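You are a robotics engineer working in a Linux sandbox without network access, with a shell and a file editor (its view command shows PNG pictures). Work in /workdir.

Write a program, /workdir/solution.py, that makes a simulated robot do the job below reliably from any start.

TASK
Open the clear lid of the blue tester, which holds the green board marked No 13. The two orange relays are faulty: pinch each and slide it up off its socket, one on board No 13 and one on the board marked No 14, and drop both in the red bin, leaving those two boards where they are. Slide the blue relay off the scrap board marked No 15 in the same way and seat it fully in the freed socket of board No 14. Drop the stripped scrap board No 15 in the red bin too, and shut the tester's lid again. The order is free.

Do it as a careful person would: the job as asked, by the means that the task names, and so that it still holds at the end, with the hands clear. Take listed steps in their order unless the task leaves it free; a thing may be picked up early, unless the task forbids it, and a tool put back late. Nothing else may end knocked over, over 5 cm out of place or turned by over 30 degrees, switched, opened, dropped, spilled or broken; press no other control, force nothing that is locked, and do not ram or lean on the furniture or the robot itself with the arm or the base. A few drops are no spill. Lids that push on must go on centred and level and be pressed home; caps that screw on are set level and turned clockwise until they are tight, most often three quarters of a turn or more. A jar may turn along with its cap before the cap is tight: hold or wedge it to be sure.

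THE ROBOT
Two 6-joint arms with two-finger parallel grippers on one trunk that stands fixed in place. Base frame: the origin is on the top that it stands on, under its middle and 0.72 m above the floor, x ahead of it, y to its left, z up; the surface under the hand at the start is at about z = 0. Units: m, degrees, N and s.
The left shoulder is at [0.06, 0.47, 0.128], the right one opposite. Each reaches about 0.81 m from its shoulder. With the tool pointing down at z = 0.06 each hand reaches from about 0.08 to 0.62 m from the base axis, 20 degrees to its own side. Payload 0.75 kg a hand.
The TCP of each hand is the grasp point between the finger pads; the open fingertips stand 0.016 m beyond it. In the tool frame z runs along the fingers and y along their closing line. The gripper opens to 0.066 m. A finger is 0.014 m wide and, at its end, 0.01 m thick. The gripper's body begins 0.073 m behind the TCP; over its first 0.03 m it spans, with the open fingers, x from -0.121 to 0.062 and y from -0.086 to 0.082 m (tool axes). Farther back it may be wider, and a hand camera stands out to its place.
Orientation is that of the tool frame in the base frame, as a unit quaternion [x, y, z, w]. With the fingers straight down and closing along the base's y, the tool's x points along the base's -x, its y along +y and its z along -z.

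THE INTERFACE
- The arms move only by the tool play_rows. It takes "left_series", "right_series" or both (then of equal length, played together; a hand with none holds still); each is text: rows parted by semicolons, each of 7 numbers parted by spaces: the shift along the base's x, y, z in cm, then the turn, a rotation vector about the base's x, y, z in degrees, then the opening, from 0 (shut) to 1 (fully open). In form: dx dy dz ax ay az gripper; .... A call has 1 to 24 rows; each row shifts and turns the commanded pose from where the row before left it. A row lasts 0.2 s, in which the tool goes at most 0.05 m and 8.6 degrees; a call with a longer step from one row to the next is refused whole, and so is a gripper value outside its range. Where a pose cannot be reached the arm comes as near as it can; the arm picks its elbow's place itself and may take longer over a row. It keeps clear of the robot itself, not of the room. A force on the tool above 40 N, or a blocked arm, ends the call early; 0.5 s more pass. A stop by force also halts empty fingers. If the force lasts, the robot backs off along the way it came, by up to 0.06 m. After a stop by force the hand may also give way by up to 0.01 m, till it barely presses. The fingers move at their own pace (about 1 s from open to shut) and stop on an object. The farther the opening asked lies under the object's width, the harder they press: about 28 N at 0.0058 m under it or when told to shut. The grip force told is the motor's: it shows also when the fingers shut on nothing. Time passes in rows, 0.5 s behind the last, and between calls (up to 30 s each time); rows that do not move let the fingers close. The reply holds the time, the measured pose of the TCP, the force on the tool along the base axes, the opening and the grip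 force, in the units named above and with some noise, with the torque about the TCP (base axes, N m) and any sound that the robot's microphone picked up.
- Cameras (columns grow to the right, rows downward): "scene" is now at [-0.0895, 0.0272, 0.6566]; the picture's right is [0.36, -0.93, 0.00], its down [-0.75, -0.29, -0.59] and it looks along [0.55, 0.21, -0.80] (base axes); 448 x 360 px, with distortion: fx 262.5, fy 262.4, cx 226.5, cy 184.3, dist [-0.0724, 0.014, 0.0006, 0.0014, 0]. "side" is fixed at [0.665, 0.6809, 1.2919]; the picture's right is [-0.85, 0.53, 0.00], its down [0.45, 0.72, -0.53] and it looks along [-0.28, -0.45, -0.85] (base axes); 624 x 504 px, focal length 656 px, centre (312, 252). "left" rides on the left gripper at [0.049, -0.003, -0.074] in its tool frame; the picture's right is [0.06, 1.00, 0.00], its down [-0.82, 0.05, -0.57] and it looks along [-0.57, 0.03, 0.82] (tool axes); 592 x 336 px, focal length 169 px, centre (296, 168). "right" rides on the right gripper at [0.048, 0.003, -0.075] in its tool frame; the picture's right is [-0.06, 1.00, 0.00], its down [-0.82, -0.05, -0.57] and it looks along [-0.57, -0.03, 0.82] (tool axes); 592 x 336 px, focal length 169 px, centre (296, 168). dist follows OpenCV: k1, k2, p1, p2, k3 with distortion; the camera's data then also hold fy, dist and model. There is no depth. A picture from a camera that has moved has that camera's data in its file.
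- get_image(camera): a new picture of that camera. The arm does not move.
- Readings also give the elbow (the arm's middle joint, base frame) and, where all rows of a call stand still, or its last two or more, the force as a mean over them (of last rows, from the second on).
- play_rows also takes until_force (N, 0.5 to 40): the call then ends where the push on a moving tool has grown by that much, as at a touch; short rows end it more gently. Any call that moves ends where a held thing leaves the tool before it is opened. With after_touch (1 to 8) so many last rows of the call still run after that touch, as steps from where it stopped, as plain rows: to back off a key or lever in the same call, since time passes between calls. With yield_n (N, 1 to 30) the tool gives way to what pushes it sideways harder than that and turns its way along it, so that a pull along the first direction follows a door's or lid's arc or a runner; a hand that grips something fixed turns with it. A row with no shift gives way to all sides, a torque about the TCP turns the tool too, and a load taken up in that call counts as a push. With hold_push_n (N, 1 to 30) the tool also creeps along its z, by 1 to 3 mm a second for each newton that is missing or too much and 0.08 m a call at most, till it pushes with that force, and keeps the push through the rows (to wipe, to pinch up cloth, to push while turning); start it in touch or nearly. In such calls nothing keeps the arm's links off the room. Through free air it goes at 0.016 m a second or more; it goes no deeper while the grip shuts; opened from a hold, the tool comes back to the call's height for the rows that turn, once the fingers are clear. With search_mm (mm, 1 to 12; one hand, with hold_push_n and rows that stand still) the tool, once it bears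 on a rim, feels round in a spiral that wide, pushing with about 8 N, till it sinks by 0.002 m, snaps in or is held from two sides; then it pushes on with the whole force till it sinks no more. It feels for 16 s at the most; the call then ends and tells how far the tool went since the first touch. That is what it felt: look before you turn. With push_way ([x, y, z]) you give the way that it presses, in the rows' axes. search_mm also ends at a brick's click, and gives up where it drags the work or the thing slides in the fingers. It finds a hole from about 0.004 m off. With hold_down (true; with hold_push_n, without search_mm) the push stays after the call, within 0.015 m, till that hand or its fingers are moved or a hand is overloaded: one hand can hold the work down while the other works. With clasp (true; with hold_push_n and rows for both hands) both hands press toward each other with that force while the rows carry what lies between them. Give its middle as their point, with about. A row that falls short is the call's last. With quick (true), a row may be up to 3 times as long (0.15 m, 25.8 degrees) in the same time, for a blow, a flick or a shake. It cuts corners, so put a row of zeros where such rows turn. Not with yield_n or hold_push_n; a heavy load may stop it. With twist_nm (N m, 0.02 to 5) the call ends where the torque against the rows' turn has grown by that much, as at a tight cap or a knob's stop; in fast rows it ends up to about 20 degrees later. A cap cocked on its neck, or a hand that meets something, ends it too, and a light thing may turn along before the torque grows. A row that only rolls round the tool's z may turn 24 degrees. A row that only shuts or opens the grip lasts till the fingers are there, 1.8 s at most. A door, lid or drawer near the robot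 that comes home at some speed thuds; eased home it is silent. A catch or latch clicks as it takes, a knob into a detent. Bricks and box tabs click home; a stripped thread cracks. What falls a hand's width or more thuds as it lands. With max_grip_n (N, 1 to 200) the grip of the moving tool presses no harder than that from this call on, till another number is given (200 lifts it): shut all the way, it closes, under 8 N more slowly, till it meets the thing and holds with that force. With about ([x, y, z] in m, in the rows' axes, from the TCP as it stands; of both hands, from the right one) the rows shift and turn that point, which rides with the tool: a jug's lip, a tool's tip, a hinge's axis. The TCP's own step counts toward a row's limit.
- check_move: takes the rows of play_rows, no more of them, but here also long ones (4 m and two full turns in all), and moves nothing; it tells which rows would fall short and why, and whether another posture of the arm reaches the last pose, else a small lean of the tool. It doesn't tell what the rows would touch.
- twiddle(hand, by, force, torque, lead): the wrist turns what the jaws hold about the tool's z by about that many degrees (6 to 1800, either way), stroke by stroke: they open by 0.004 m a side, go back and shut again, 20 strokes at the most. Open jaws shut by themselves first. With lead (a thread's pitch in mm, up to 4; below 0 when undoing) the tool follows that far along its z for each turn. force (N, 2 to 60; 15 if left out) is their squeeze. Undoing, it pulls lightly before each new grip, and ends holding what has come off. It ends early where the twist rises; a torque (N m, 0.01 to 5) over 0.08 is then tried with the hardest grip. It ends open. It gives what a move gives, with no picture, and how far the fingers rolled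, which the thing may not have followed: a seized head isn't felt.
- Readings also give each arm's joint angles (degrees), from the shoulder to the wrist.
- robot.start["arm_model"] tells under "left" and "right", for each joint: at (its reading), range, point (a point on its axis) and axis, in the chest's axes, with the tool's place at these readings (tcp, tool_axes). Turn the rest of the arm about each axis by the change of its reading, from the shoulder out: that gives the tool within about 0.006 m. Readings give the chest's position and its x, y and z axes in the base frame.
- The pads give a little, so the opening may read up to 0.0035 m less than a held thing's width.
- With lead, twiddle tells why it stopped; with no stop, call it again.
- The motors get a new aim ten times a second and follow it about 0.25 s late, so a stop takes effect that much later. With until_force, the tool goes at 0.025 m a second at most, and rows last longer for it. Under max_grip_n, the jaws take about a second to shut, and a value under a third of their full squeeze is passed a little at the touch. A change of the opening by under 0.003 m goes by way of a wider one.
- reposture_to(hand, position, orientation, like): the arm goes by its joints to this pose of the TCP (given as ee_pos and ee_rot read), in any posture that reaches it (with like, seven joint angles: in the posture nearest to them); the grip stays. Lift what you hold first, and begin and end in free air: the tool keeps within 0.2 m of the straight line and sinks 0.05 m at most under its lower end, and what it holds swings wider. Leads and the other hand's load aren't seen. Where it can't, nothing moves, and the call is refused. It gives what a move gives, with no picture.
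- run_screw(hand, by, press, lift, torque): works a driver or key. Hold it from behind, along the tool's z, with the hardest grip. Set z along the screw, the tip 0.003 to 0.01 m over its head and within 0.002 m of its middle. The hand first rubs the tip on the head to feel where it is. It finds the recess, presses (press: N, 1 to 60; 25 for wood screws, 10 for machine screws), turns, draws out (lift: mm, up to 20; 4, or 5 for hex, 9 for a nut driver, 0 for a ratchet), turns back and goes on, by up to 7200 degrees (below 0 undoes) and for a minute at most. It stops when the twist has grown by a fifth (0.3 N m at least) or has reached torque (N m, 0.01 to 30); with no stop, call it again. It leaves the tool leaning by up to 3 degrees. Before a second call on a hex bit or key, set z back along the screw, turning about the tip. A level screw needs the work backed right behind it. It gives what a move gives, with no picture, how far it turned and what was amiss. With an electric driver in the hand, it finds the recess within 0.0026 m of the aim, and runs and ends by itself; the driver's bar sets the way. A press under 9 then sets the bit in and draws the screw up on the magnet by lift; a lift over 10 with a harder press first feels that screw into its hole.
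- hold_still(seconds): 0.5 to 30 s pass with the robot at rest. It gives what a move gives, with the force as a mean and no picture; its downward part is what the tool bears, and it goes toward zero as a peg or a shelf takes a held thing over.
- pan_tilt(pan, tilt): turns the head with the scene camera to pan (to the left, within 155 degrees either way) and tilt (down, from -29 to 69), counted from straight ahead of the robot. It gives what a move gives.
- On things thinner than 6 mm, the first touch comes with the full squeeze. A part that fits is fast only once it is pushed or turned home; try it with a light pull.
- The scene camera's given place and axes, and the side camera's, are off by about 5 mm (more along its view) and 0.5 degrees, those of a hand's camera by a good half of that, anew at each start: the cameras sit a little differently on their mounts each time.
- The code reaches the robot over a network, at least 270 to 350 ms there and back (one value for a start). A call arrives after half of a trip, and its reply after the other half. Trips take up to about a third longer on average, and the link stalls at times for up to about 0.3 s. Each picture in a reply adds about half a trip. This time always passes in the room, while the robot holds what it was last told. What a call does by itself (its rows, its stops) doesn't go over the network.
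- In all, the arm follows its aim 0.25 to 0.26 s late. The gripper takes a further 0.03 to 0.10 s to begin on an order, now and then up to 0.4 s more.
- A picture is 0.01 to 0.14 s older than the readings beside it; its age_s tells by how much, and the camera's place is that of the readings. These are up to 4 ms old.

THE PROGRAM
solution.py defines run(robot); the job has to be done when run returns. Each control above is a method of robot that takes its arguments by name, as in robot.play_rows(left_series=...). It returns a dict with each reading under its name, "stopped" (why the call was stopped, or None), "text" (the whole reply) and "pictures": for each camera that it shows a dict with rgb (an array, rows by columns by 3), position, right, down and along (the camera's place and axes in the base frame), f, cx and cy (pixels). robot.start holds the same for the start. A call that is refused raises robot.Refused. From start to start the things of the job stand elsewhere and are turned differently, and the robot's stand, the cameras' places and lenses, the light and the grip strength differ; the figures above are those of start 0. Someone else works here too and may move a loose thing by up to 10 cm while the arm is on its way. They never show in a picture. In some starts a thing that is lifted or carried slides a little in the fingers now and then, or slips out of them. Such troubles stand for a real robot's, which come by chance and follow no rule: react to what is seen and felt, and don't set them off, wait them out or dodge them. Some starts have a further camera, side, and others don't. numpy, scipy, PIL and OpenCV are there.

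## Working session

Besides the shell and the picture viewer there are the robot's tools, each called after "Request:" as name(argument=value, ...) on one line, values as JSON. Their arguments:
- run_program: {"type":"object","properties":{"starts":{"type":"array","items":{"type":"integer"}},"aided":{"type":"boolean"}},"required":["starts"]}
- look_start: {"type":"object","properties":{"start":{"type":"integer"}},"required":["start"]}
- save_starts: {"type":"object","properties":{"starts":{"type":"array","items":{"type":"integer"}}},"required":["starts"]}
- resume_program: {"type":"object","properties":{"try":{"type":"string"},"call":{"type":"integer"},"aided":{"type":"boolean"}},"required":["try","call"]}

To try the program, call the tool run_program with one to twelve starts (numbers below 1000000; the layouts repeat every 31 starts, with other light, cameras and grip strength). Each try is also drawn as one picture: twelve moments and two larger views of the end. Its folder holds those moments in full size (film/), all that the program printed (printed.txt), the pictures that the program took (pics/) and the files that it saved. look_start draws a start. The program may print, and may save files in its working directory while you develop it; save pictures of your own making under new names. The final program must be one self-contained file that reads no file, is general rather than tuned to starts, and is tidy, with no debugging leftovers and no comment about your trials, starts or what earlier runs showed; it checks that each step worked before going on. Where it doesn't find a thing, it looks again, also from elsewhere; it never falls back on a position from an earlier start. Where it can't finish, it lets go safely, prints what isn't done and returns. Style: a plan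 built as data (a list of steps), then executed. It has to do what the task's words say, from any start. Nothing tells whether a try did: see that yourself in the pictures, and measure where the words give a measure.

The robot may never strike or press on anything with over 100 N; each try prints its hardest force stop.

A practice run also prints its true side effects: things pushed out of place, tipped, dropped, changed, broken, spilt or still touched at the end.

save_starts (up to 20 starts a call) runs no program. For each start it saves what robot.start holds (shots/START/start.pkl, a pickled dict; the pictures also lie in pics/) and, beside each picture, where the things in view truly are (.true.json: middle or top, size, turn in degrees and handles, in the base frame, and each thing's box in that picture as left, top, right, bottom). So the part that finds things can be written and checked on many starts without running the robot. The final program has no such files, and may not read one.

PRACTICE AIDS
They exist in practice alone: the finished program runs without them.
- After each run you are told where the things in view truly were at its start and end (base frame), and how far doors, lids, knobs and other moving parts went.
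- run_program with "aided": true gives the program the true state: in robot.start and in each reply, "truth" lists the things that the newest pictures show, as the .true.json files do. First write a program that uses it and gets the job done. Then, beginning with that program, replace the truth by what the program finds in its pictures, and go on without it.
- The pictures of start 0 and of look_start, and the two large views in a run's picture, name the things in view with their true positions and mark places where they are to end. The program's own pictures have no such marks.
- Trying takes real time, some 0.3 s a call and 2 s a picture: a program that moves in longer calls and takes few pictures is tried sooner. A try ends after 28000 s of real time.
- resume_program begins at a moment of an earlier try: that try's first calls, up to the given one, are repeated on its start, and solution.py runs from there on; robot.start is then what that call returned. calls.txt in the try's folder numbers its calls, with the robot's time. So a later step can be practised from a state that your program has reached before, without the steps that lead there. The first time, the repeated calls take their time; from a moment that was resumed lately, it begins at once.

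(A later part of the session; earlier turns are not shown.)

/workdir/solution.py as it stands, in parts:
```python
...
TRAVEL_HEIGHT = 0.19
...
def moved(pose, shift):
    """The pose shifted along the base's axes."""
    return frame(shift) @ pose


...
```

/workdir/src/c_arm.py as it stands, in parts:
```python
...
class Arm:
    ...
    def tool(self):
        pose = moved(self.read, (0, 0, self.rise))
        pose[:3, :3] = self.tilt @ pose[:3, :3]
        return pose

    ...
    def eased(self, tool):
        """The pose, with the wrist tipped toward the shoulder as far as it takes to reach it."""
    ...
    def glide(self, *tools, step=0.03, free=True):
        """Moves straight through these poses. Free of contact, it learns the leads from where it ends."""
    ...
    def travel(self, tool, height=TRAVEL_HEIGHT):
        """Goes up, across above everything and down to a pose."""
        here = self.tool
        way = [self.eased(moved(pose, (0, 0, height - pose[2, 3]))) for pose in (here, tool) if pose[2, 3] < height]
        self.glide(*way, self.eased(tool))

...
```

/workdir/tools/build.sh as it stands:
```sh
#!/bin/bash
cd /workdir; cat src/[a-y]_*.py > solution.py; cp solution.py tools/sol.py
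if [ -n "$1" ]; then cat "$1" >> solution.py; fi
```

```bash
cd /workdir; cat src/c_arm.py src/d_job.py src/z_dev.py
```

```text
# ---------------------------------------------------------------- the arm

class Setback(Exception):
    """A step did not go as planned; it may be tried again."""


class Arm:
    """The left arm, steered in true poses despite its soft joints and its offset readings."""

    def __init__(self, robot):
        self.robot = robot
        model, chest = robot.start["arm_model"]["left"], np.array(robot.start["chest position"])
        self.real = norm(model["axis"], axis=1) > 0.5
        self.axes = np.array(model["axis"])[self.real]
        self.axes /= norm(self.axes, axis=1, keepdims=True)
        self.points = np.array(model["point"])[self.real] + chest
        self.home_joints = np.array(model["at"])[self.real]
        self.home = frame(model["tcp"] + chest,
                          Rotation.from_matrix(np.transpose(model["tool_axes"])).as_rotvec(degrees=True))
        # By how much each joint's command must lead it when it turns forward (row 0) or back (row 1).
        self.lead = np.array([[0.2, -0.1, 0.12, 0.15, 0.3, 0.25], [-0.15, -1.7, -0.75, -0.15, -0.25, -0.25]])
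        # What the readings lack of the true pose, as last seen.
        self.tilt, self.rise = np.eye(3), 0.0
        self.jaws, self.command = 1.0, None
        self.note(robot.start)

    def note(self, reply):
        self.read = frame(reply["left_ee_pos"], Rotation.from_quat(reply["left_ee_rot"]).as_rotvec(degrees=True))
        self.angles, self.opening = list(reply["left_joint angles"]), reply["left_opening"]
        return reply

    @property
    def tool(self):
        pose = moved(self.read, (0, 0, self.rise))
        pose[:3, :3] = self.tilt @ pose[:3, :3]
        return pose

    def as_read(self, tool):
        pose = moved(tool, (0, 0, -self.rise))
        pose[:3, :3] = self.tilt.T @ pose[:3, :3]
        return pose

    def forward(self, joints):
        """The tool's pose at these joint angles, and how it changes with each (per radian)."""
        pose, axes, points = np.eye(4), [], []
        for axis, point, change in zip(self.axes, self.points, joints - self.home_joints):
            axes.append(pose[:3, :3] @ axis)
            points.append(placed(pose, point))
            pose = pose @ frame(point, axis * change) @ frame(-point)
        pose = pose @ self.home
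        return pose, np.hstack([np.cross(axes, pose[:3, 3] - np.array(points)), axes]).T

    def solve(self, goal, joints):
        """The joint angles near these that give a pose."""
        for _ in range(30):
            pose, slope = self.forward(joints)
            error = np.r_[goal[:3, 3] - pose[:3, 3], np.radians(turn_of(goal @ inv(pose)))]
            if norm(error) < 1e-5:
                return joints
            change = np.degrees(np.linalg.solve(slope.T @ slope + 1e-6 * np.eye(6), slope.T @ error))
            joints = joints + change * min(1, 15 / np.abs(change).max())
        raise Setback("a pose is out of reach")

    def eased(self, tool):
        """The pose, with the wrist tipped toward the shoulder as far as it takes to reach it."""
        shoulder, elbow, wrist = self.points[[1, 2, 4]]
        reach = norm(elbow - shoulder) + norm(wrist - elbow) - 0.02
        axis = np.cross((0, 0, 1), shoulder - tool[:3, 3])
        for lean in range(0, 50, 2):
            tipped = frame(tool[:3, 3], lean * axis / norm(axis)) @ moved(tool, -tool[:3, 3])
            if norm(placed(self.as_read(tipped) @ inv(self.home), wrist) - shoulder) < reach:
                break
        return tipped

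    def play(self, commands, **options):
        """Sends commanded poses as rows."""
        for start in range(0, len(commands), 24):
            rows = []
            for command in commands[start:start + 24]:
                row = [*(100 * (command - self.command)[:3, 3]), *turn_of(command @ inv(self.command)), self.jaws]
                rows.append(" ".join(f"{value:.4f}" for value in row))
                self.command = command
            reply = self.note(self.robot.play_rows(left_series="; ".join(rows), **options))
            if reply["stopped"]:
                self.command = None
                raise Setback(f"the arm was stopped ({reply['stopped']})")

    def anchor(self):
        """Rows are relative, so the commanded pose must be known: sets it anew if it isn't."""
        if self.command is None:
            here = self.read
            self.note(self.robot.reposture_to(hand="left", position=here[:3, 3].tolist(), like=self.angles,
                                              orientation=Rotation.from_matrix(here[:3, :3]).as_quat().tolist()))
            self.command = here

    def glide(self, *tools, step=0.03, free=True):
        """Moves straight through these poses. Free of contact, it learns the leads from where it ends."""
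        self.anchor()
        here = self.read
        path = [self.solve(here, np.array(self.angles)[self.real])]
        for goal in map(self.as_read, tools):
            shift, turn = (goal - here)[:3, 3], turn_of(goal @ inv(here))
            count = int(max(norm(shift) / step, norm(turn) / min(6, 400 * step))) + 1
            for share in np.arange(1, count + 1) / count:
                pose = frame(here[:3, 3] + share * shift, share * turn) @ moved(here, -here[:3, 3])
                path.append(self.solve(pose, path[-1]))
            here = goal
        ways = np.clip(np.diff(path, axis=0) / 0.03, -1, 1)
        middle, half = self.lead.mean(0), (self.lead[0] - self.lead[1]) / 2
        aims = [path[0] + ways[0] * half, *(path[1:] + ways * half), *[path[-1] + ways[-1] * half] * 2, path[-1]]
        self.play([self.forward(aim + middle)[0] for aim in aims])
        if free:
            short = np.clip(path[-1] - self.solve(self.read, path[-1]), -0.6, 0.6)
            self.lead += 0.8 * short * [ways[-1] == 1, ways[-1] == -1]
            self.lead = np.array([self.lead.max(0).clip(-0.8, 0.8), self.lead.min(0).clip(-3.5, 0.3)])
        TRACE(self, here)

    def settle(self, tool, within=0.001, step=0.01):
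        """Goes to a pose and corrects until the readings agree with it."""
        for _ in range(5):
            self.glide(tool, step=step)
            if norm((self.tool - tool)[:3, 3]) < within and norm(turn_of(self.tool @ inv(tool))) < 0.8:
                return

    def travel(self, tool, height=TRAVEL_HEIGHT):
        """Goes up, across above everything and down to a pose."""
        here = self.tool
        way = [self.eased(moved(pose, (0, 0, height - pose[2, 3]))) for pose in (here, tool) if pose[2, 3] < height]
        self.glide(*way, self.eased(tool))

    def grip(self, jaws, force=200):
        self.anchor()
        self.jaws = jaws
        self.play([self.command] * 2, max_grip_n=force)

    def holds(self, width):
        return width - 0.004 < self.opening < width + 0.003


def TRACE(arm, goal):
    pass


# ---------------------------------------------------------------- the job

def handy(tool, spin=0):
    """The grip or its twin, half a turn round the fingers, whichever is nearer to this spin."""
    wanted = pointing((0, 0, 0), spin=spin)[:3, 0]
    return tool if tool[:3, 0] @ wanted > 0 else tool @ frame(turn=(0, 0, 180))


def relay_grip(board, number):
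    """The tool's pose for the relay on a board; in the tester it leans away from the open lid."""
    if number == 13:
        return board @ pointing(RELAY_SEAT + (-0.005, 0, 0.0165), lean=-34)
    return handy(board @ pointing(RELAY_SEAT + (0, 0, 0.012))) @ frame((-PAD_MIDDLE, 0, 0))


def bar_grip(tester, angle):
    place = placed(inv(tester) @ lid_pose(tester, angle), (0, 0, 0))
    return backed(tester @ pointing(place, lean=-15 + 22 * angle / LID_OPEN, spin=90), 0.004)


class Job:
    """What is known of the bench, and the steps that change it."""

    def __init__(self, robot):
        self.robot, self.arm = robot, Arm(robot)
        self.told_mount = inv(self.arm.read) @ View(robot.start["pictures"]["left"]).camera
        self.mount = self.told_mount
        self.boards, self.lid = {}, 0.0
        self.bin, self.bin_from_head = None, None

    # ---- looking

    def hand_view(self):
        view = View(self.robot.get_image(camera="left")["pictures"]["left"])
        self.arm.read = view.camera @ inv(self.told_mount)
        view.camera = self.arm.tool @ self.mount
        return view

    def head_view(self):
        return View(self.robot.get_image(camera="scene")["pictures"]["scene"])

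    def levelled(self, view, pose, z):
        """Corrects the arm's readings, the view and the pose by a thing known to lie level at height z."""
        tcp = self.arm.tool[:3, 3]
        fix = frame(tcp, np.degrees(np.cross(pose[:3, 2], (0, 0, 1)))) @ frame(-tcp)
        rise = z - (fix @ pose)[2, 3]
        self.arm.tilt, self.arm.rise = fix[:3, :3] @ self.arm.tilt, self.arm.rise + rise
        view.camera = moved(fix, (0, 0, rise)) @ view.camera
        return moved(fix, (0, 0, rise)) @ pose

    def socket_holds(self, view, board):
        """The colour of the relay in a board's socket, or None."""
        top = placed(board, RELAY_SEAT + RELAY_HALF * at_height(list(itertools.product((-0.7, 0, 0.7), repeat=2)), 1))
        for colour in ("orange", "blue"):
            if (sample(coloured(view, colour), view.project(top)) > 0.5).mean() > 0.4:
                return colour
        return None

    def register(self, view, pose):
        """Tells which board this is, notes its pose and gives its number."""
        near = sorted((norm((known - pose)[:2, 3]), number) for number, known in self.boards.items() if number != 13)
        if pose[2, 3] > CRADLE_HEIGHT / 2:
            number = 13
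        elif near and (near[0][0] < 0.11 or len(near) == 2):
            number = near[0][1]
        else:
            number = {"orange": 14, "blue": 15}.get(self.socket_holds(view, pose))
        if number:
            self.boards[number] = self.levelled(view, pose, CRADLE_HEIGHT if number == 13 else 0)
        return number

    def search(self, number):
        """Looks for a board with the hand camera: where the head sees green, then all over the bench."""
        self.arm.travel(self.arm.tool)
        others = [pose[:2, 3] for other, pose in self.boards.items() if other != number]
        places = [place for place in green_places(self.head_view(), 0.02)
                  if all(norm(place - other) > 0.06 for other in others)]
        for x, y in places + LOOKOUTS:
            self.arm.travel(pointing((min(x + 0.01, 0.36), y, 0.21)))
            view = self.hand_view()
            for z in (0, CRADLE_HEIGHT):
                for place in green_places(view, z):
                    if norm(place - (x, y)) < 0.1:
                        pose = fit_board(view, frame((*place, z)), reach=0.045, turn=180)
                        if pose is not None and self.register(view, pose) == number:
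                            return
        raise Setback(f"board No {number} was not found")

    def sight(self, number):
        """Measures a board from where the hand is; gives the view."""
        view = self.hand_view()
        pose = fit_board(view, self.boards[number])
        TRACE_SIGHT(self, number, pose)
        if pose is None:
            raise Lost(number)
        self.boards[number] = self.levelled(view, pose, self.boards[number][2, 3])
        return view

    def approach(self, number, aim):
        """Brings the tool to aim(board's pose), wherever the board is by now; gives the view from there."""
        self.arm.travel(aim(self.boards[number]))
        for _ in range(3):
            view = self.sight(number)
            if norm((aim(self.boards[number]) - self.arm.tool)[:3, 3]) < 0.012:
                break
            self.arm.glide(self.arm.eased(aim(self.boards[number])))
        return view

    def watch_bin(self):
        """Follows the bin with the head camera; tells whether it has moved."""
        view = self.head_view()
        if self.bin is not None:
            pose, share = fit_outline(view, coloured(view, "red", behind_arm=True), BIN, self.bin_from_head,
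                                      FLAT, (3, 2))
            print("      bin watch", share, (pose - self.bin_from_head)[:2, 3] * 1000)
            if share > 0.45 and norm((pose - self.bin_from_head)[:2, 3]) < 0.006:
                return False
        pose = find_bin(view)
        if pose is None:
            self.arm.travel(pointing((0.22, 0.38, 0.3)))
            pose = find_bin(self.head_view())
        if pose is None:
            raise Setback("the red bin was not found")
        self.bin = pose if self.bin is None else self.bin @ inv(self.bin_from_head) @ pose
        self.bin_from_head = pose
        return True

    def measure_bin(self, view):
        pose, share = fit_outline(view, coloured(view, "red", behind_arm=True), BIN, self.bin,
                                  (0.02, 0.02, 0.004, 1, 1, 4), (24, 14, 8, 4, 2))
        print("      bin measure", share, (pose - self.bin)[:3, 3] * 1000, turn_of(pose @ inv(self.bin)))
        if share > 0.4:
            self.bin = self.levelled(view, pose, 0)

    # ---- steps

    def survey(self):
        self.arm.grip(1.0)
        for number in (14, 15, 13):
            if number not in self.boards:
                self.search(number)
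        brightness = View(self.robot.start["pictures"]["left"]).rgb.max(-1)
        view = self.hand_view()
        mount = fit_mount(view, self.arm.tool, np.maximum(brightness, view.rgb.max(-1)))
        if mount is None:
            raise Setback("the fingers were not made out")
        self.mount = mount
        print("      mount", mount[:3, 3] * 1000, fit_mount.share)

    def see_lid(self):
        for _ in range(3):
            view = self.approach(13, lambda tester: backed(bar_grip(tester, self.lid), 0.06))
            angle, expected = fit_lid(view, self.boards[13]), self.lid
            print("      lid", angle, fit_lid.contrast)
            self.lid = (expected + 40) % 120 if angle is None else angle
            if abs(self.lid - expected) < 12:
                return
        raise Setback("the lid's handle was not found")

    def swing_lid(self, goal):
        arm = self.arm
        arm.travel(pointing(placed(self.boards[13], BAR * (1, 1, 0)), spin=90) @ frame((0, 0, -0.23)))
        arm.grip(0.36)
        self.see_lid()
        tester = self.boards[13]
        arm.settle(bar_grip(tester, self.lid), within=0.002)
        arm.grip(0.0, force=15)
        if not arm.holds(0.008):
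            raise Setback("the lid's handle was missed")
        end = goal if goal else -1.5
        arm.glide(*(bar_grip(tester, angle) for angle in np.linspace(self.lid, end + np.sign(self.lid - end) * 6, 24)))
        arm.glide(bar_grip(tester, end), step=0.002, free=False)
        arm.grip(0.36)
        self.lid = goal
        arm.glide(arm.eased(backed(bar_grip(tester, goal), 0.06)), step=0.015)
        self.see_lid()
        arm.glide(pointing(placed(self.boards[13], BAR * (1, 1, 0)), spin=90) @ frame((0, 0, -0.23)))
        if abs(self.lid - goal) > (5 if goal else 1.5):
            raise Setback(f"the lid stands at {self.lid:.0f} degrees")

    def pull_relay(self, number):
        """Pinches a board's relay and slides it up off its socket; gives its pose in the tool's frame."""
        arm = self.arm
        arm.grip(0.85)
        self.approach(number, lambda board: backed(relay_grip(board, number), 0.06))
        arm.settle(backed(relay_grip(self.boards[number], number), 0.025), within=0.002)
        self.sight(number)
        arm.settle(relay_grip(self.boards[number], number))
        arm.grip(0.0)
        if not arm.holds(2 * RELAY_HALF[1]):
            raise Setback(f"the relay of board No {number} was missed")
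        self.sight(number)
        start = arm.tool
        hold = inv(start) @ self.boards[number] @ frame(RELAY_SEAT)
        for height in (0.003, 0.007, 0.013):
            arm.glide(moved(start, (0, 0, height)), step=0.002)
        arm.glide(backed(arm.tool, 0.06 if number == 13 else 0.025), step=0.01)
        self.sight(number)
        return hold

    def over_bin(self, aim):
        self.watch_bin()
        for _ in range(3):
            self.arm.travel(aim())
            if not self.watch_bin():
                return
        raise Setback("the red bin does not stay put")

    def along_bin(self, place):
        """A pose in the bin's frame, turned so that its x points away from the robot."""
        return self.bin @ frame(place, (0, 0, 0 if self.bin[0, 0] > 0 else 180))

    def scrap_relay(self, number):
        arm = self.arm
        self.pull_relay(number)
        self.over_bin(lambda: self.along_bin((0, 0, 0)) @ pointing((0, 0, TRAVEL_HEIGHT)))
        self.measure_bin(self.hand_view())
        arm.glide(arm.eased(self.along_bin((0, 0, 0)) @ pointing((0, 0, 0.115))), step=0.02)
        arm.grip(0.7)
        arm.travel(self.along_bin((0, 0, 0)) @ pointing((0, 0, TRAVEL_HEIGHT)))
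        self.measure_bin(self.hand_view())

    def relay_pose(self, view, guess, colour="blue"):
        pose, share = fit_outline(view, coloured(view, colour), RELAY, guess,
                                  (0.008, 0.003, 0.008, 2, 12, 2), (16, 10, 5, 2.5, 2))
        TRACE_RELAY(self, pose, guess, share)
        return pose

    def move_relay(self, source, target):
        arm = self.arm
        hold = self.pull_relay(source)

        def above(gap):
            return self.boards[target] @ frame(RELAY_SEAT + (0, 0, gap)) @ inv(hold)

        arm.travel(above(0.035), height=0.075)
        for attempt in range(4):
            for gap, within in ((0.02, 0.002), (0.0085, 0.0005)):
                for _ in range(6):
                    view = self.sight(target)
                    relay = self.relay_pose(view, arm.tool @ hold)
                    hold = inv(arm.tool) @ relay
                    foot = placed(inv(self.boards[target]) @ relay, RELAY[0][::2]) - RELAY_SEAT - RELAY[0][::2]
                    print("      foot", gap, foot.mean(0) * 1000, np.abs(foot[:, :2]).max() * 1000)
                    if np.abs(foot[:, :2]).max() < within and abs(foot[:, 2].mean() - gap) < 0.0015:
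                        break
                    arm.settle(above(gap), within=within * 0.7, step=0.004)
            arm.glide(above(0.003), step=0.0015, free=False)
            arm.glide(above(-0.003), step=0.002, free=False)
            view = self.sight(target)
            relay = inv(self.boards[target]) @ self.relay_pose(view, arm.tool @ hold)
            print("      seated", (relay[:3, 3] - RELAY_SEAT) * 1000, turn_of(relay))
            if relay[2, 3] - RELAY_SEAT[2] < 0.002:
                break
            arm.glide(above(0.012), step=0.003)
        arm.glide(arm.tool, free=False)
        arm.grip(0.8)
        arm.glide(backed(arm.tool, 0.04), step=0.008)
        view = self.sight(target)
        self.relay_pose(view, self.boards[target] @ frame(RELAY_SEAT))

    def scrap_board(self, number):
        arm = self.arm

        def grip(board):
            return handy(board @ pointing(CAPACITOR, spin=90), 90) @ frame((-PAD_MIDDLE, 0, 0))

        arm.grip(0.55)
        self.approach(number, lambda board: backed(grip(board), 0.06))
        arm.settle(backed(grip(self.boards[number]), 0.025), within=0.002)
        self.sight(number)
        arm.settle(grip(self.boards[number]))
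        arm.grip(0.0)
        if not arm.holds(0.0135):
            raise Setback(f"the capacitor of board No {number} was missed")
        hold = inv(arm.tool) @ self.boards[number]
        arm.glide(moved(arm.tool, (0, 0, 0.02)), step=0.005)
        arm.travel(arm.tool)

        def above(z):
            return self.along_bin((0, 0, z)) @ frame(turn=(0, 0, -90)) @ inv(hold)

        self.over_bin(lambda: above(0.17))
        board = fit_board(self.hand_view(), arm.tool @ hold)
        print("      held", None if board is None else (turn_of(inv(arm.tool @ hold) @ board), (board - arm.tool @ hold)[:3, 3] * 1000))
        hold = inv(arm.tool) @ board
        arm.settle(arm.eased(above(0.15)), within=0.003, step=0.02)
        arm.glide(arm.eased(above(0.09)), step=0.01)
        arm.grip(0.5)
        arm.travel(self.along_bin((0, 0, 0)) @ pointing((0, 0, TRAVEL_HEIGHT)))
        self.hand_view()


class Lost(Setback):
    pass


def TRACE_SIGHT(job, number, pose):
    pass


def TRACE_RELAY(job, pose, guess, share):
    pass


PLAN = [
    ("find the boards", Job.survey, ()),
    ("open the tester's lid", Job.swing_lid, (LID_OPEN,)),
    ("drop the relay of board No 13 in the bin", Job.scrap_relay, (13,)),
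    ("shut the tester's lid", Job.swing_lid, (0,)),
    ("drop the relay of board No 14 in the bin", Job.scrap_relay, (14,)),
    ("seat the blue relay on board No 14", Job.move_relay, (15, 14)),
    ("drop board No 15 in the bin", Job.scrap_board, (15,)),
]


def run(robot):
    job = Job(robot)
    for name, step, arguments in PLAN:
        print(name)
        try:
            step(job, *arguments)
        except Setback as setback:
            print("SETBACK", repr(setback))
            return
    job.arm.travel(pointing((0.22, 0.3, 0.3)))


np.set_printoptions(precision=1, suppress=True, linewidth=200)
def TRACE(arm, goal):
    print(f"   t{LOG.time:.0f} #{LOG.n} to", goal[:3,3]*1000, "err", (arm.read-goal)[:3,3]*1000, turn_of(arm.read@inv(goal)), "op %.1f"%(arm.opening*1000), np.array2string(arm.lead.ravel(),precision=2))
def TRACE_SIGHT(job, number, pose):
    print(f"      #{LOG.n} sight", number, fit_board.count, None if pose is None else ((pose-job.boards[number])[:3,3]*1000, turn_of(pose@inv(job.boards[number]))), LOG.show())
def TRACE_RELAY(job, pose, guess, share):
    d=inv(guess)@pose; print("      relay", round(share,2), d[:3,3]*1000, turn_of(d))
class LOG:
    time=0; n=0; truth=None
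    @staticmethod
    def show():
        return '' if not LOG.truth else ' '.join(f"{t['name'][:5]}{t['centre']}{t.get('yaw',t.get('now'))}/{t.get('tilt','')}" for t in LOG.truth if t['name'] in('relay','circuit board','tester lid') and t['centre'][1]>-0.18 and 'box' in t)
class Proxy:
    def __init__(s, robot): s.r=robot; s.start=robot.start; s.Refused=robot.Refused
    def __getattr__(s, name):
        def call(**kw):
            r=getattr(s.r,name)(**kw); LOG.n+=1; LOG.time=r.get('time',LOG.time); LOG.truth=r.get('truth') if name=='get_image' else LOG.truth
            extra=[l for l in r['text'].split('\n') if not l.startswith(('left_','right_','chest','head','time','left joints'))]
            if name!='get_image' and (extra or r['stopped']): print(f"   #{LOG.n} TEXT",extra,r['stopped'])
            return r
        return call
_run=run
def run(robot): _run(Proxy(robot))
```

```bash
cd /workdir; python3 - <<'E'
import re
s=open('src/c_arm.py').read()
s=s.replace('''    def grip(self, jaws''','''    def go_up(self, height=TRAVEL_HEIGHT):
        if self.tool[2, 3] < height - 0.01:
            self.glide(self.eased(moved(self.tool, (0, 0, height - self.tool[2, 3]))))

    def grip(self, jaws''')
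open('src/c_arm.py','w').write(s)
s=open('src/d_job.py').read()
s=s.replace("self.arm.travel(self.arm.tool)","self.arm.go_up()").replace("arm.travel(arm.tool)","arm.go_up()")
open('src/d_job.py','w').write(s)
E
tools/build.sh src/z_dev.py; grep -n go_up solution.py
```

```text
513:    def go_up(self, height=TRAVEL_HEIGHT):
603:        self.arm.go_up()
807:        arm.go_up()
```

Request:
run_program(starts=[1,2,3,4,5,6,7,8], aided=true)

```text
start 1: the program ran to its end; ended at 445 s after 196 calls; force stops 0; side effects: none; picture: runs/008_start1/film.png
truly, at the start (base frame, m): tester lid middle [0.386, 0.37, 0.089], turned to -0.0 degrees (shut 0.0, open 85.0); relay middle [0.392, 0.422, 0.069], turned -90.0 degrees; reject bin middle [0.335, -0.09, 0.063], turned 100.0 degrees; relay middle [0.222, 0.152, 0.017], turned -90.0 degrees; relay middle [0.382, 0.152, 0.017], turned -90.0 degrees; relay socket of board No 14 top [0.222, 0.152, 0.002], turned -90.0 degrees; circuit board middle [0.38, 0.1, 0.01], turned -90.0 degrees; lid middle [0.43, -0.52, 0.236], turned -90.0 degrees; deionised water bottle middle [0.43, -0.52, 0.122], turned -90.0 degrees; tester power switch middle [0.267, 0.285, 0.071], turned to 0.0 degrees (shut 0.0, open 90.0); tester start button middle [0.267, 0.335, 0.061], slid to -0.0 (shut 0.0, open 0.004); circuit board middle [0.39, 0.37, 0.062], turned -90.0 degrees; board tester middle [0.355, 0.37, 0.035], turned -90.0 degrees; antistatic brush middle [0.27, -0.55, 0.018], turned -90.0 degrees; spare gripper jaw middle [0.26, -0.46, 0.006], turned -90.0 degrees; stock bin middle [0.315, -0.295, 0.063], turned -90.0 degrees
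truly, at the end (base frame, m): tester lid middle [0.386, 0.37, 0.089], turned to -0.0 degrees (shut 0.0, open 85.0); relay middle [0.281, -0.135, 0.02], turned 77.0 degrees; reject bin middle [0.335, -0.084, 0.063], turned 101.0 degrees; relay middle [0.34, -0.078, 0.02], turned 3.0 degrees; relay middle [0.221, 0.146, 0.017], turned -90.0 degrees; relay socket of board No 14 top [0.222, 0.146, 0.002], turned -90.0 degrees; circuit board middle [0.374, -0.086, 0.041], turned -168.0 degrees; lid middle [0.43, -0.52, 0.236], turned -90.0 degrees; tester power switch middle [0.267, 0.285, 0.071], turned to 0.0 degrees (shut 0.0, open 90.0); tester start button middle [0.267, 0.335, 0.061], slid to -0.0 (shut 0.0, open 0.004); deionised water bottle middle [0.43, -0.52, 0.122], turned -90.0 degrees; circuit board middle [0.391, 0.37, 0.062], turned -90.0 degrees; board tester middle [0.355, 0.37, 0.035], turned -90.0 degrees; antistatic brush middle [0.27, -0.55, 0.018], turned -90.0 degrees; spare gripper jaw middle [0.26, -0.46, 0.006], turned -90.0 degrees; stock bin middle [0.315, -0.295, 0.063], turned -90.0 degrees
truly, parts that move: tester lid turns from 0 (shut) to 85 (open) degrees: -0 at the start, -0 to 85 on the way, -0 at the end; tester power switch turns from 0 (shut) to 90 (open) degrees: 0 at the start, 0 to 0 on the way, 0 at the end; tester start button slides from 0 (shut) to 4 (open) mm: -0 at the start, -0 to -0 on the way, -0 at the end
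o 15 in the bin
   t400 #175 to [335.5 110.5  79.4] err [-0.2  0.7 -0.8] [ 0.2 -0.2 -0.1] op 36.2 [ 0.06  0.33 -0.5  -0.03  0.31  0.03 -0.12 -1.46 -1.05 -0.06  0.06 -0.43]
      #176 sight 15 67 (array([ 3.2,  0.4, -0.5]), array([0.1, 0.3, 0. ])) 
   t404 #177 to [339.1 110.8  44.2] err [-0.9  0.3 -0.3] [ 0.2  0.1 -0.2] op 36.2 [ 0.06  0.33 -0.56  0.03  0.31  0.03 -0.2  -1.46 -1.05 -0.06 -0.02 -0.43]
      #178 sight 15 60 (array([-0.3,  0. ,  0.2]), array([ 0.2,  0. , -0.1])) 
   t408 #179 to [338.8 110.7  19.5] err [ 0.1  1.  -0.3] [ 0.  -0.   0.4] op 36.2 [ 0.12  0.41 -0.74  0.03  0.31 -0.23 -0.2  -1.46 -1.05 -0.06  0.08 -0.43]
   t410 #180 to [338.8 110.7  19.5] err [-0.2  0.9 -2. ] [ 0.2  0.1 -0.1] op 36.2 [ 0.16  0.27 -0.74  0.05  0.37 -0.23 -0.2  -1.46 -1.15 -0.06  0.08 -0.31]
   t412 #181 to [338.8 110.7  19.5] err [-0.3  0.4 -1.6] [ 0.2  0.1 -0.1] op 36.2 [ 0.15  0.27 -0.74  0.05  0.35 -0.15 -0.2  -1.62 -1.15 -0.06  0.08 -0.31]
   t414 #182 to [338.8 110.7  19.5] err [-0.1  0.  -1. ] [0.  0.1 0. ] op 36.2 [ 0.15  0.27 -0.74  0.05  0.35 -0.12 -0.2  -1.73 -1.15 -0.06  0.08 -0.31]
   t418 #184 to [338.8 110.5  38.7] err [-0.3  1.1 -3.2] [0.3 0.2 0. ] op 13.4 [ 0.15  0.27 -0.74  0.05  0.44 -0.12 -0.2  -1.97 -1.29 -0.06  0.08 -0.31]
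   t421 #185 to [338.5 111.6 187.5] err [-0.6  0.4  1. ] [-0.1 -0.2 -0. ] op 13.4 [ 0.15  0.27 -0.74  0.05  0.59 -0.12 -0.2  -1.73 -1.51 -0.06  0.08 -0.39]
      bin watch 1.1710526315789473 [-0.3  0.1]
   t426 #187 to [342.9 -44.3 188.7] err [-1.2  1.2 -1.1] [0.3 0.1 0.1] op 13.4 [ 0.11  0.49 -0.74  0.08  0.64 -0.12 -0.2  -1.73 -1.99 -0.06  0.08 -0.48]
      bin watch 1.0606060606060606 [-0.3  1.9]
      held (array([-0.1, -0.3, -1.1]), array([-2.9,  0.7, -0.2]))
   t430 #190 to [344.9 -45.1 168.5] err [ 0.2  1.6 -3.1] [ 0.2  0.2 -0.1] op 13.4 [ 0.11  0.49 -0.8   0.08  0.64  0.06 -0.1  -1.73 -1.99 -0.16  0.3  -0.48]
   t432 #191 to [344.9 -45.1 168.5] err [ 0.2  0.3 -2.1] [ 0.3  0.3 -0.1] op 13.4 [ 0.17  0.19 -0.8   0.08  0.31  0.22 -0.1  -1.73 -1.7  -0.3   0.3  -0.48]
   t435 #192 to [344.9 -45.1 108.5] err [0.4 0.5 0.3] [-0.  -0.   0.2] op 13.4 [ 0.17  0.31 -0.8   0.08  0.42  0.09 -0.1  -1.73 -1.89 -0.3   0.3  -0.48]
   t440 #194 to [342.3 -89.9 187.5] err [-1.1  1.9  1.1] [0.4 0.3 0.1] op 33.0 [ 0.17  0.31 -0.8   0.08  0.42  0.09 -0.1  -1.73 -1.89 -0.3   0.3  -0.48]
   t445 #196 to [220.  300.  297.5] err [-1.2  2.3  8.4] [-1.1 -0.7 -0.1] op 33.0 [ 0.17  0.31 -0.32  0.08  0.3   0.09  0.17 -1.25 -1.89 -0.47 -0.03 -0.13]

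start 2: the program ran to its end; ended at 437 s after 193 calls; force stops 0; side effects: none; picture: runs/008_start2/film.png
truly, at the start (base frame, m): tester lid middle [0.386, 0.37, 0.089], turned to -0.0 degrees (shut 0.0, open 85.0); relay middle [0.392, 0.422, 0.069], turned -90.0 degrees; reject bin middle [0.406, -0.095, 0.063], turned 85.0 degrees; relay middle [0.222, 0.152, 0.017], turned -90.0 degrees; relay middle [0.382, 0.152, 0.017], turned -90.0 degrees; relay socket of board No 14 top [0.222, 0.152, 0.002], turned -90.0 degrees; circuit board middle [0.38, 0.1, 0.01], turned -90.0 degrees; lid middle [0.43, -0.52, 0.236], turned -90.0 degrees; deionised water bottle middle [0.43, -0.52, 0.122], turned -90.0 degrees; tester power switch middle [0.267, 0.285, 0.071], turned to 0.0 degrees (shut 0.0, open 90.0); tester start button middle [0.267, 0.335, 0.061], slid to -0.0 (shut 0.0, open 0.004); antistatic brush middle [0.27, -0.55, 0.018], turned -90.0 degrees; spare gripper jaw middle [0.26, -0.46, 0.006], turned -90.0 degrees; stock bin middle [0.315, -0.295, 0.063], turned -90.0 degrees; circuit board middle [0.39, 0.37, 0.062], turned -90.0 degrees; relay middle [0.29, -0.321, 0.019], turned -92.0 degrees
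truly, at the end (base frame, m): tester lid middle [0.386, 0.37, 0.089], turned to -0.0 degrees (shut 0.0, open 85.0); relay middle [0.412, -0.114, 0.02], turned -110.0 degrees; reject bin middle [0.406, -0.095, 0.063], turned 85.0 degrees; relay middle [0.423, -0.104, 0.051], turned -102.0 degrees; relay middle [0.221, 0.15, 0.017], turned -90.0 degrees; relay socket of board No 14 top [0.222, 0.151, 0.002], turned -90.0 degrees; circuit board middle [0.348, 0.078, 0.012], turned -115.0 degrees; lid middle [0.43, -0.52, 0.236], turned -90.0 degrees; circuit board middle [0.22, 0.099, 0.01], turned -90.0 degrees; tester power switch middle [0.267, 0.285, 0.071], turned to 0.0 degrees (shut 0.0, open 90.0); board tester cord middle [0.513, 0.148, 0.009]; board tester plug middle [0.558, 0.05, 0.046], turned -90.0 degrees; deionised water bottle middle [0.43, -0.52, 0.122], turned -90.0 degrees; tester start button middle [0.267, 0.335, 0.061], slid to -0.0 (shut 0.0, open 0.004); circuit board middle [0.39, 0.37, 0.062], turned -90.0 degrees; board tester middle [0.355, 0.37, 0.035], turned -90.0 degrees
truly, parts that move: tester lid turns from 0 (shut) to 85 (open) degrees: -0 at the start, -0 to 84 on the way, -0 at the end; tester power switch turns from 0 (shut) to 90 (open) degrees: 0 at the start, 0 to 0 on the way, 0 at the end; tester start button slides from 0 (shut) to 4 (open) mm: -0 at the start, -0 to -0 on the way, -0 at the end; loader magazine door turns from 0 (shut) to 90 (open) degrees: 0 at the start, 0 to 0 on the way, 0 at the end
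0.1  0. ] op 30.8 [-0.15  0.03  0.3   0.3  -0.32 -0.41 -0.29 -1.81 -0.35  0.17 -0.48 -0.55]
   t395 #175 to [225.6 149.3  42.3] err [ 0.1 -0.3  0.3] [-0.  -0.1  0. ] op 30.8 [-0.15  0.03  0.32  0.4  -0.32 -0.41 -0.29 -1.78 -0.35  0.17 -0.45 -0.7 ]
   t397 #176 to [225.6 149.3  42.3] err [-0.1  0.4 -0.7] [ 0.2 -0.   0.2] op 30.8 [-0.15 -0.05  0.32  0.5  -0.36 -0.41 -0.33 -1.78 -0.35  0.17 -0.45 -0.93]
   t400 #177 to [225.6 149.3  36.8] err [-0.  -1.2  0.7] [-0.   0.1 -0.2] op 30.8 [-0.15 -0.05  0.32  0.5  -0.36 -0.41 -0.33 -1.78 -0.35  0.17 -0.45 -0.93]
   t402 #178 to [225.6 149.3  30.8] err [ 0.2 -1.4  0.9] [-0.   0.1 -0.1] op 30.8 [-0.15 -0.05  0.32  0.5  -0.36 -0.41 -0.33 -1.78 -0.35  0.17 -0.45 -0.93]
      #179 sight 14 61 (array([-0.4, -1. , -0. ]), array([0. , 0. , 0.1])) 
      relay 0.68 [ 1.5  0.4 -0.6] [0.2 8.2 0.8]
      seated [ 2.1 -0.  -2.8] [0.1 8.2 0.5]
   t406 #180 to [225.8 148.   31.6] err [ 0.1 -0.5  0.3] [-0.1 -0.1  0. ] op 30.8 [-0.15 -0.05  0.32  0.5  -0.36 -0.41 -0.33 -1.78 -0.35  0.17 -0.45 -0.93]
   t411 #182 to [225.7 147.7  72.1] err [-0.5  0.2 -0.6] [ 0.   0.2 -0.1] op 53.0 [-0.15 -0.05  0.32  0.31 -0.35 -0.41 -0.33 -1.82 -0.4   0.17 -0.45 -0.71]
      #183 sight 14 74 (array([ 1.1,  0.3, -0.3]), array([ 0.1, -0.1,  0.3])) 
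      relay 0.98 [-0.3 -0.3 -3. ] [-0.  -4.4 -0.3]
drop board No 15 in the bin
   t421 #186 to [335.5 106.3  79.9] err [ 0.4  0.3 -0.7] [ 0.3  0.2 -0.2] op 36.0 [-0.15 -0.27  0.56  0.31 -0.35 -0.15 -0.33 -1.82 -0.4   0.13 -0.75 -0.71]
      #187 sight 15 62 (array([-0.2, -0.8, -0.1]), array([ 0.3, -0.1,  0.1])) 
   t426 #188 to [335.1 105.1  44.7] err [-0.2  0.5 -0.5] [0.2 0.1 0.3] op 36.0 [-0.14 -0.33  0.6   0.31 -0.35 -0.33 -0.33 -1.82 -0.4   0.11 -0.92 -0.71]
      #189 sight 15 56 (array([-0.4, -0.4,  0.2]), array([-0.1,  0.1, -0.2])) 
   t430 #190 to [334.8 104.9  19.9] err [ 0.3 -0.2  0.5] [ 0.  -0.  -0.1] op 36.0 [-0.14 -0.33  0.68  0.35 -0.35 -0.33 -0.34 -1.82 -0.4   0.11 -0.99 -0.66]
   t434 #192 to [335.1 104.9  40.5] err [-0.7  0.8 -5.7] [0.7 0.6 0.1] op 13.4 [-0.14 -0.33  0.68  0.35 -0.58 -0.33 -0.34 -2.3  -0.22  0.11 -0.99 -0.64]
   #193 TEXT ['stopped in row 10 (left hand): the held thing left the tool; the commanded pose is now the measured one'] stopped in row 10 (left hand): the held thing left the tool; the commanded pose is now the measured one
SETBACK Setback('the arm was stopped (stopped in row 10 (left hand): the held thing left the tool; the commanded pose is now the measured one)')

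start 3: the program ran to its end; ended at 169 s after 64 calls; force stops 0; side effects: none; picture: runs/008_start3/film.png
truly, at the start (base frame, m): tester lid middle [0.386, 0.47, 0.089], turned to -0.0 degrees (shut 0.0, open 85.0); relay middle [0.392, 0.522, 0.069], turned -90.0 degrees; reject bin middle [0.369, 0.017, 0.063], turned -92.0 degrees; relay middle [0.222, 0.252, 0.017], turned -90.0 degrees; relay middle [0.382, 0.252, 0.017], turned -90.0 degrees; relay socket of board No 14 top [0.222, 0.252, 0.002], turned -90.0 degrees; circuit board middle [0.38, 0.2, 0.01], turned -90.0 degrees; lid middle [0.43, -0.42, 0.236], turned -90.0 degrees; deionised water bottle middle [0.43, -0.42, 0.122], turned -90.0 degrees; tester power switch middle [0.267, 0.385, 0.071], turned to 0.0 degrees (shut 0.0, open 90.0); antistatic brush middle [0.27, -0.45, 0.018], turned -90.0 degrees; tester start button middle [0.267, 0.435, 0.061], slid to -0.0 (shut 0.0, open 0.004); circuit board middle [0.435, -0.61, 0.064], turned -90.0 degrees; spare gripper jaw middle [0.26, -0.36, 0.006], turned -90.0 degrees; circuit board middle [0.475, -0.61, 0.064], turned -90.0 degrees; circuit board middle [0.515, -0.61, 0.064], turned -90.0 degrees
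truly, at the end (base frame, m): tester lid middle [0.487, 0.47, 0.151], turned to 83.8 degrees (shut 0.0, open 85.0); relay middle [0.351, 0.046, 0.02], turned 154.0 degrees; reject bin middle [0.369, 0.017, 0.063], turned -92.0 degrees; relay middle [0.222, 0.252, 0.017], turned -90.0 degrees; relay middle [0.382, 0.252, 0.017], turned -90.0 degrees; relay socket of board No 14 top [0.222, 0.252, 0.002], turned -90.0 degrees; circuit board middle [0.38, 0.2, 0.01], turned -90.0 degrees; lid middle [0.43, -0.42, 0.236], turned -90.0 degrees; circuit board middle [0.39, 0.47, 0.062], turned -90.0 degrees; deionised water bottle middle [0.43, -0.42, 0.122], turned -90.0 degrees; board tester middle [0.355, 0.47, 0.035], turned -90.0 degrees; antistatic brush middle [0.27, -0.45, 0.018], turned -90.0 degrees; circuit board middle [0.435, -0.61, 0.064], turned -90.0 degrees; spare gripper jaw middle [0.26, -0.36, 0.006], turned -90.0 degrees; tester start button middle [0.267, 0.435, 0.061], slid to -0.0 (shut 0.0, open 0.004); tester power switch middle [0.267, 0.385, 0.071], turned to 0.0 degrees (shut 0.0, open 90.0)
truly, parts that move: tester lid turns from 0 (shut) to 85 (open) degrees: -0 at the start, -0 to 83.8 on the way, 83.8 at the end; tester power switch turns from 0 (shut) to 90 (open) degrees: 0 at the start, 0 to 0 on the way, 0 at the end; tester start button slides from 0 (shut) to 4 (open) mm: -0 at the start, -0 to -0 on the way, -0 at the end; loader magazine door turns from 0 (shut) to 90 (open) degrees: 0 at the start, 0 to 0 on the way, 0 at the end
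0.1  0. ] op 55.6 [ 0.3   0.27  0.02  0.06 -0.1   0.37 -0.08 -1.19 -0.65 -0.58 -0.41  0.1 ]
      #43 sight 13 46 (array([-0.3, -0.2,  0.2]), array([0.1, 0. , 0.1])) 
   t123 #44 to [388.  523.   86.9] err [-1.4 -0.8 -1.9] [ 0.1  0.4 -0.2] op 30.9 [ 0.3   0.27  0.02  0.06 -0.19  0.28 -0.08 -1.28 -0.78 -0.33 -0.41  0.1 ]
   t126 #45 to [388.  523.   90.9] err [-0.1  0.5 -0. ] [ 0.1 -0.   0. ] op 30.9 [ 0.3   0.27  0.02  0.06 -0.11  0.31 -0.08 -1.27 -0.81 -0.27 -0.41  0.1 ]
   t128 #46 to [388.  523.   96.9] err [ 1.4 -1.3 -0. ] [ 0.1 -0.2 -0.5] op 30.9 [ 0.3   0.27  0.02  0.06  0.08  0.73 -0.08 -1.42 -0.73 -0.5  -0.41  0.1 ]
   t131 #47 to [355.7 520.7 146.6] err [-2.6  1.2 -0.3] [0.2 0.2 0.2] op 30.9 [ 0.3   0.27  0.02  0.06 -0.19  0.61  0.13 -1.08 -0.93 -0.2  -0.41  0.1 ]
      #48 sight 13 66 (array([ 0.1, -0.2, -0.3]), array([-0.2,  0.1, -0.2])) 
   t140 #50 to [378.1   8.2 188.5] err [ 0.8 -0.6 -2.8] [0.1 0.2 0.2] op 30.9 [ 0.37 -0.04  0.02 -0.04 -0.15  0.51  0.13 -1.08 -0.79 -0.2  -0.41  0.1 ]
      bin watch 0.8103448275862069 [-1.1  0. ]
      bin measure 1.1 [-12.5  14.6  -0.3] [ 0.9 -0.7  1.7]
   t144 #53 to [363.5  19.8 113.1] err [-0.6 -0.7 -4.1] [ 0.1  0.1 -0.1] op 30.9 [ 0.31 -0.25 -0.22 -0.04 -0.09  0.51  0.13 -1.08 -0.79 -0.23 -0.15  0.1 ]
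   t149 #55 to [363.5  19.8 188.1] err [  0.1  -3.7 -16.7] [1.2 0.8 0.3] op 46.0 [ 0.31 -0.25 -0.22 -0.04 -0.09  0.51  0.13 -1.08 -0.79 -0.23 -0.15  0.1 ]
      bin measure 1.018181818181818 [-1.1 -1.1  0.7] [-0.4  0.3 -0.6]
shut the tester's lid
   t154 #57 to [330.1 469.4 280.8] err [-0.1  0.1 -0.4] [-0.  -0.1 -0. ] op 46.0 [ 0.31 -0.25 -0.22 -0.06  0.07  0.51  0.16 -0.99 -0.94 -0.23 -0.15  0.14]
   t159 #59 to [534.6 477.  276.6] err [ 1.4 -1.4 -0.8] [ 0.1 -0.2 -0. ] op 23.9 [ 0.31 -0.39 -0.22  0.02  0.25  0.41 -0.01 -0.99 -0.85 -0.23 -0.15  0.14]
      #60 sight 13 56 (array([-6.6, -1.6,  1.2]), array([ 0.6,  1.1, -0.5])) 
      lid 41.0 0.5816043
   t164 #61 to [403.1 468.2 270.9] err [ 1.6  0.1 -3.1] [-0.1  0.4  0.2] op 23.9 [ 0.36 -0.39 -0.26  0.02  0.25  0.32 -0.01 -1.37 -0.85 -0.3  -0.01  0.14]
      #62 sight 13 66 (array([0.3, 1.8, 0.1]), array([-0. , -0.2,  0.3])) 
      lid 84.0 0.79999995
   t168 #63 to [531.9 474.6 275.2] err [-0.5  0.8  1.1] [ 0.1 -0.5  0.3] op 23.9 [ 0.36  0.09 -0.26  0.12  0.73  0.15  0.03 -1.37 -1.33 -0.3  -0.01  0.14]
      #64 sight 13 59 (array([-0.5, -1.7,  0.3]), array([ 0.3,  0. , -0.3])) 
      lid 40.0 0.58187133
SETBACK Setback("the lid's handle was not found")

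start 4: the program ran to its end; ended at 377 s after 168 calls; force stops 0; side effects: none; picture: runs/008_start4/film.png
truly, at the start (base frame, m): tester lid middle [0.386, 0.47, 0.089], turned to -0.0 degrees (shut 0.0, open 85.0); relay middle [0.392, 0.522, 0.069], turned -90.0 degrees; reject bin middle [0.416, -0.004, 0.063], turned -88.0 degrees; relay middle [0.222, 0.252, 0.017], turned -90.0 degrees; relay middle [0.382, 0.252, 0.017], turned -90.0 degrees; relay socket of board No 14 top [0.222, 0.252, 0.002], turned -90.0 degrees; circuit board middle [0.38, 0.2, 0.01], turned -90.0 degrees; lid middle [0.43, -0.42, 0.236], turned -90.0 degrees; deionised water bottle middle [0.43, -0.42, 0.122], turned -90.0 degrees; tester power switch middle [0.267, 0.385, 0.071], turned to 0.0 degrees (shut 0.0, open 90.0); tester start button middle [0.267, 0.435, 0.061], slid to -0.0 (shut 0.0, open 0.004); antistatic brush middle [0.27, -0.45, 0.018], turned -90.0 degrees; circuit board middle [0.435, -0.61, 0.064], turned -90.0 degrees; circuit board middle [0.39, 0.47, 0.062], turned -90.0 degrees; spare gripper jaw middle [0.26, -0.36, 0.006], turned -90.0 degrees; board tester middle [0.355, 0.47, 0.035], turned -90.0 degrees
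truly, at the end (base frame, m): tester lid middle [0.386, 0.47, 0.089], turned to 0.0 degrees (shut 0.0, open 85.0); relay middle [0.406, -0.027, 0.019], turned 169.0 degrees; reject bin middle [0.416, -0.005, 0.063], turned -88.0 degrees; relay middle [0.481, 0.018, 0.02], turned 165.0 degrees; relay middle [0.222, 0.252, 0.017], turned -90.0 degrees; relay socket of board No 14 top [0.223, 0.252, 0.002], turned -90.0 degrees; circuit board middle [0.412, -0.009, 0.045], turned -176.0 degrees; lid middle [0.43, -0.42, 0.236], turned -90.0 degrees; tester power switch middle [0.267, 0.385, 0.071], turned to 0.0 degrees (shut 0.0, open 90.0); deionised water bottle middle [0.43, -0.42, 0.122], turned -90.0 degrees; tester start button middle [0.267, 0.435, 0.061], slid to -0.0 (shut 0.0, open 0.004); antistatic brush middle [0.27, -0.45, 0.018], turned -90.0 degrees; circuit board middle [0.221, 0.2, 0.01], turned -90.0 degrees; circuit board middle [0.435, -0.61, 0.064], turned -90.0 degrees; spare gripper jaw middle [0.26, -0.36, 0.006], turned -90.0 degrees; circuit board middle [0.39, 0.469, 0.062], turned -90.0 degrees
truly, parts that move: tester lid turns from 0 (shut) to 85 (open) degrees: -0 at the start, -0 to 84.4 on the way, 0 at the end; tester power switch turns from 0 (shut) to 90 (open) degrees: 0 at the start, 0 to 0 on the way, 0 at the end; tester start button slides from 0 (shut) to 4 (open) mm: -0 at the start, -0 to -0 on the way, -0 at the end; loader magazine door turns from 0 (shut) to 90 (open) degrees: 0 at the start, 0 to 0 on the way, 0 at the end
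.17 -0.66]
   t327 #145 to [225.3 255.1  68.6] err [-0.8  0.6 -0.7] [ 0.   0.1 -0.1] op 53.0 [-0.17 -0.47  0.45  0.16  0.38 -0.39 -0.36 -2.09 -0.51 -0.04  0.17 -0.52]
      #146 sight 14 71 (array([ 0.3,  0.1, -0.4]), array([ 0. , -0. ,  0.1])) 
      relay 0.98 [-1.2  0.5 -0.9] [-0.1 -5.4 -0.1]
drop board No 15 in the bin
   t338 #149 to [334.1 209.7  81.1] err [-1.  -0.1  1.9] [ 0.3  0.2 -0.3] op 36.1 [-0.17 -0.42  0.71  0.16  0.38 -0.24 -0.36 -2.09 -0.51 -0.02 -0.31 -0.52]
      #150 sight 15 61 (array([ 2.2, -2.3, -0.4]), array([0.2, 0.3, 0. ])) 
   t342 #151 to [336.8 207.1  46. ] err [-0.6  0.4 -0.1] [ 0.2  0.2 -0.2] op 36.1 [-0.17 -0.5   0.8   0.16  0.38 -0.24 -0.38 -2.09 -0.51 -0.02 -0.61 -0.52]
      #152 sight 15 58 (array([-0.1, -0. ,  0.4]), array([ 0.1, -0.1, -0. ])) 
   t345 #153 to [336.6 207.   21.4] err [ 1.3 -0.2  0.1] [-0.1 -0.1 -0.2] op 36.1 [-0.17 -0.58  0.8   0.16  0.38  0.01 -0.28 -2.09 -0.51 -0.04 -0.6  -0.52]
   t347 #154 to [336.6 207.   21.4] err [-0.5  1.4 -0.9] [ 0.2  0.1 -0.2] op 36.1 [-0.13 -0.58  0.67  0.16  0.38  0.12 -0.28 -2.11 -0.51 -0.04 -0.6  -0.52]
   t349 #155 to [336.6 207.   21.4] err [ 0.5  0.2 -0.2] [-0.1 -0.1  0.2] op 36.1 [-0.07 -0.58  0.67  0.14  0.38  0.08 -0.28 -2.11 -0.54 -0.04 -0.5  -0.52]
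   t353 #157 to [336.8 207.4  41.4] err [-1.2  1.3 -4. ] [0.3 0.3 0.2] op 11.6 [-0.07 -0.58  0.67  0.14  0.58  0.08 -0.28 -2.42 -0.8  -0.04 -0.5  -0.52]
   t356 #158 to [335.6 208.7 189.4] err [-0.6 -0.7  0.7] [-0.2 -0.3 -0.2] op 11.6 [-0.07 -0.58  0.67  0.14  0.79  0.08 -0.28 -2.23 -0.92 -0.04 -0.5  -0.49]
      bin watch 0.9818181818181818 [-0.  -3.1]
   t361 #160 to [422.6  40.1 191.4] err [1.2 1.6 0.7] [-0.1  0.1 -0.1] op 11.6 [ 0.16 -0.48  0.67 -0.04  0.77  0.08 -0.28 -2.23 -1.   -0.05 -0.5  -0.23]
      bin watch 0.6470588235294118 [-0.3 -2.2]
      held (array([-0.1,  0.2, -0.2]), array([1.7, 1.7, 0.4]))
   t365 #163 to [420.6  38.5 170.9] err [-0.4 -0.5 -1.7] [ 0.3  0.3 -0.3] op 11.6 [ 0.14 -0.8   0.8  -0.04  0.77  0.28 -0.28 -2.23 -1.   -0.14 -0.85 -0.23]
   t368 #164 to [420.6  38.5 110.9] err [ 1.1 -0.4  2.7] [-0.6 -0.5  0.3] op 11.6 [ 0.14 -0.38  0.8  -0.04  0.77  0.03 -0.28 -2.23 -1.   -0.14 -0.37 -0.23]
   t372 #166 to [416.7  -5.1 189.4] err [-0.2  2.3  2. ] [0.2 0.2 0.1] op 33.3 [ 0.14 -0.38  0.8  -0.04  0.77  0.03 -0.28 -2.23 -1.   -0.14 -0.37 -0.23]
   t377 #168 to [220.  300.  299.4] err [-1.5  4.2  0.6] [ 0.2  0.1 -0.1] op 33.3 [ 0.14 -0.38  0.51 -0.04  0.44  0.2   0.03 -1.75 -1.   -0.1  -0.37  0.03]

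start 5: the program ran to its end; ended at 120 s after 43 calls; force stops 0; side effects: none; picture: runs/008_start5/film.png
truly, at the start (base frame, m): tester lid middle [0.386, 0.42, 0.089], turned to -0.0 degrees (shut 0.0, open 85.0); relay middle [0.392, 0.472, 0.069], turned -90.0 degrees; reject bin middle [0.249, -0.049, 0.063], turned -74.0 degrees; relay middle [0.222, 0.202, 0.017], turned -90.0 degrees; relay middle [0.382, 0.202, 0.017], turned -90.0 degrees; relay socket of board No 14 top [0.222, 0.202, 0.002], turned -90.0 degrees; circuit board middle [0.38, 0.15, 0.01], turned -90.0 degrees; lid middle [0.43, -0.47, 0.236], turned -90.0 degrees; deionised water bottle middle [0.43, -0.47, 0.122], turned -90.0 degrees; tester power switch middle [0.267, 0.335, 0.071], turned to 0.0 degrees (shut 0.0, open 90.0); tester start button middle [0.267, 0.385, 0.061], slid to -0.0 (shut 0.0, open 0.004); antistatic brush middle [0.27, -0.5, 0.018], turned -90.0 degrees; spare gripper jaw middle [0.26, -0.41, 0.006], turned -90.0 degrees; circuit board middle [0.39, 0.42, 0.062], turned -90.0 degrees; board tester middle [0.355, 0.42, 0.035], turned -90.0 degrees; circuit board middle [0.435, -0.66, 0.064], turned -90.0 degrees
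truly, at the end (base frame, m): tester lid middle [0.487, 0.42, 0.151], turned to 83.9 degrees (shut 0.0, open 85.0); relay middle [0.328, 0.527, 0.068], turned 99.0 degrees; reject bin middle [0.249, -0.049, 0.063], turned -74.0 degrees; relay middle [0.222, 0.202, 0.017], turned -90.0 degrees; relay middle [0.382, 0.202, 0.017], turned -90.0 degrees; relay socket of board No 14 top [0.222, 0.202, 0.002], turned -90.0 degrees; circuit board middle [0.38, 0.15, 0.01], turned -90.0 degrees; circuit board middle [0.39, 0.42, 0.062], turned -90.0 degrees; board tester middle [0.355, 0.42, 0.035], turned -90.0 degrees; tester start button middle [0.267, 0.385, 0.061], slid to -0.0 (shut 0.0, open 0.004); lid middle [0.43, -0.47, 0.236], turned -90.0 degrees; tester power switch middle [0.267, 0.335, 0.071], turned to 0.0 degrees (shut 0.0, open 90.0); deionised water bottle middle [0.43, -0.47, 0.122], turned -90.0 degrees; antistatic brush middle [0.27, -0.5, 0.018], turned -90.0 degrees; spare gripper jaw middle [0.26, -0.41, 0.006], turned -90.0 degrees; board tester cord middle [0.513, 0.198, 0.009]
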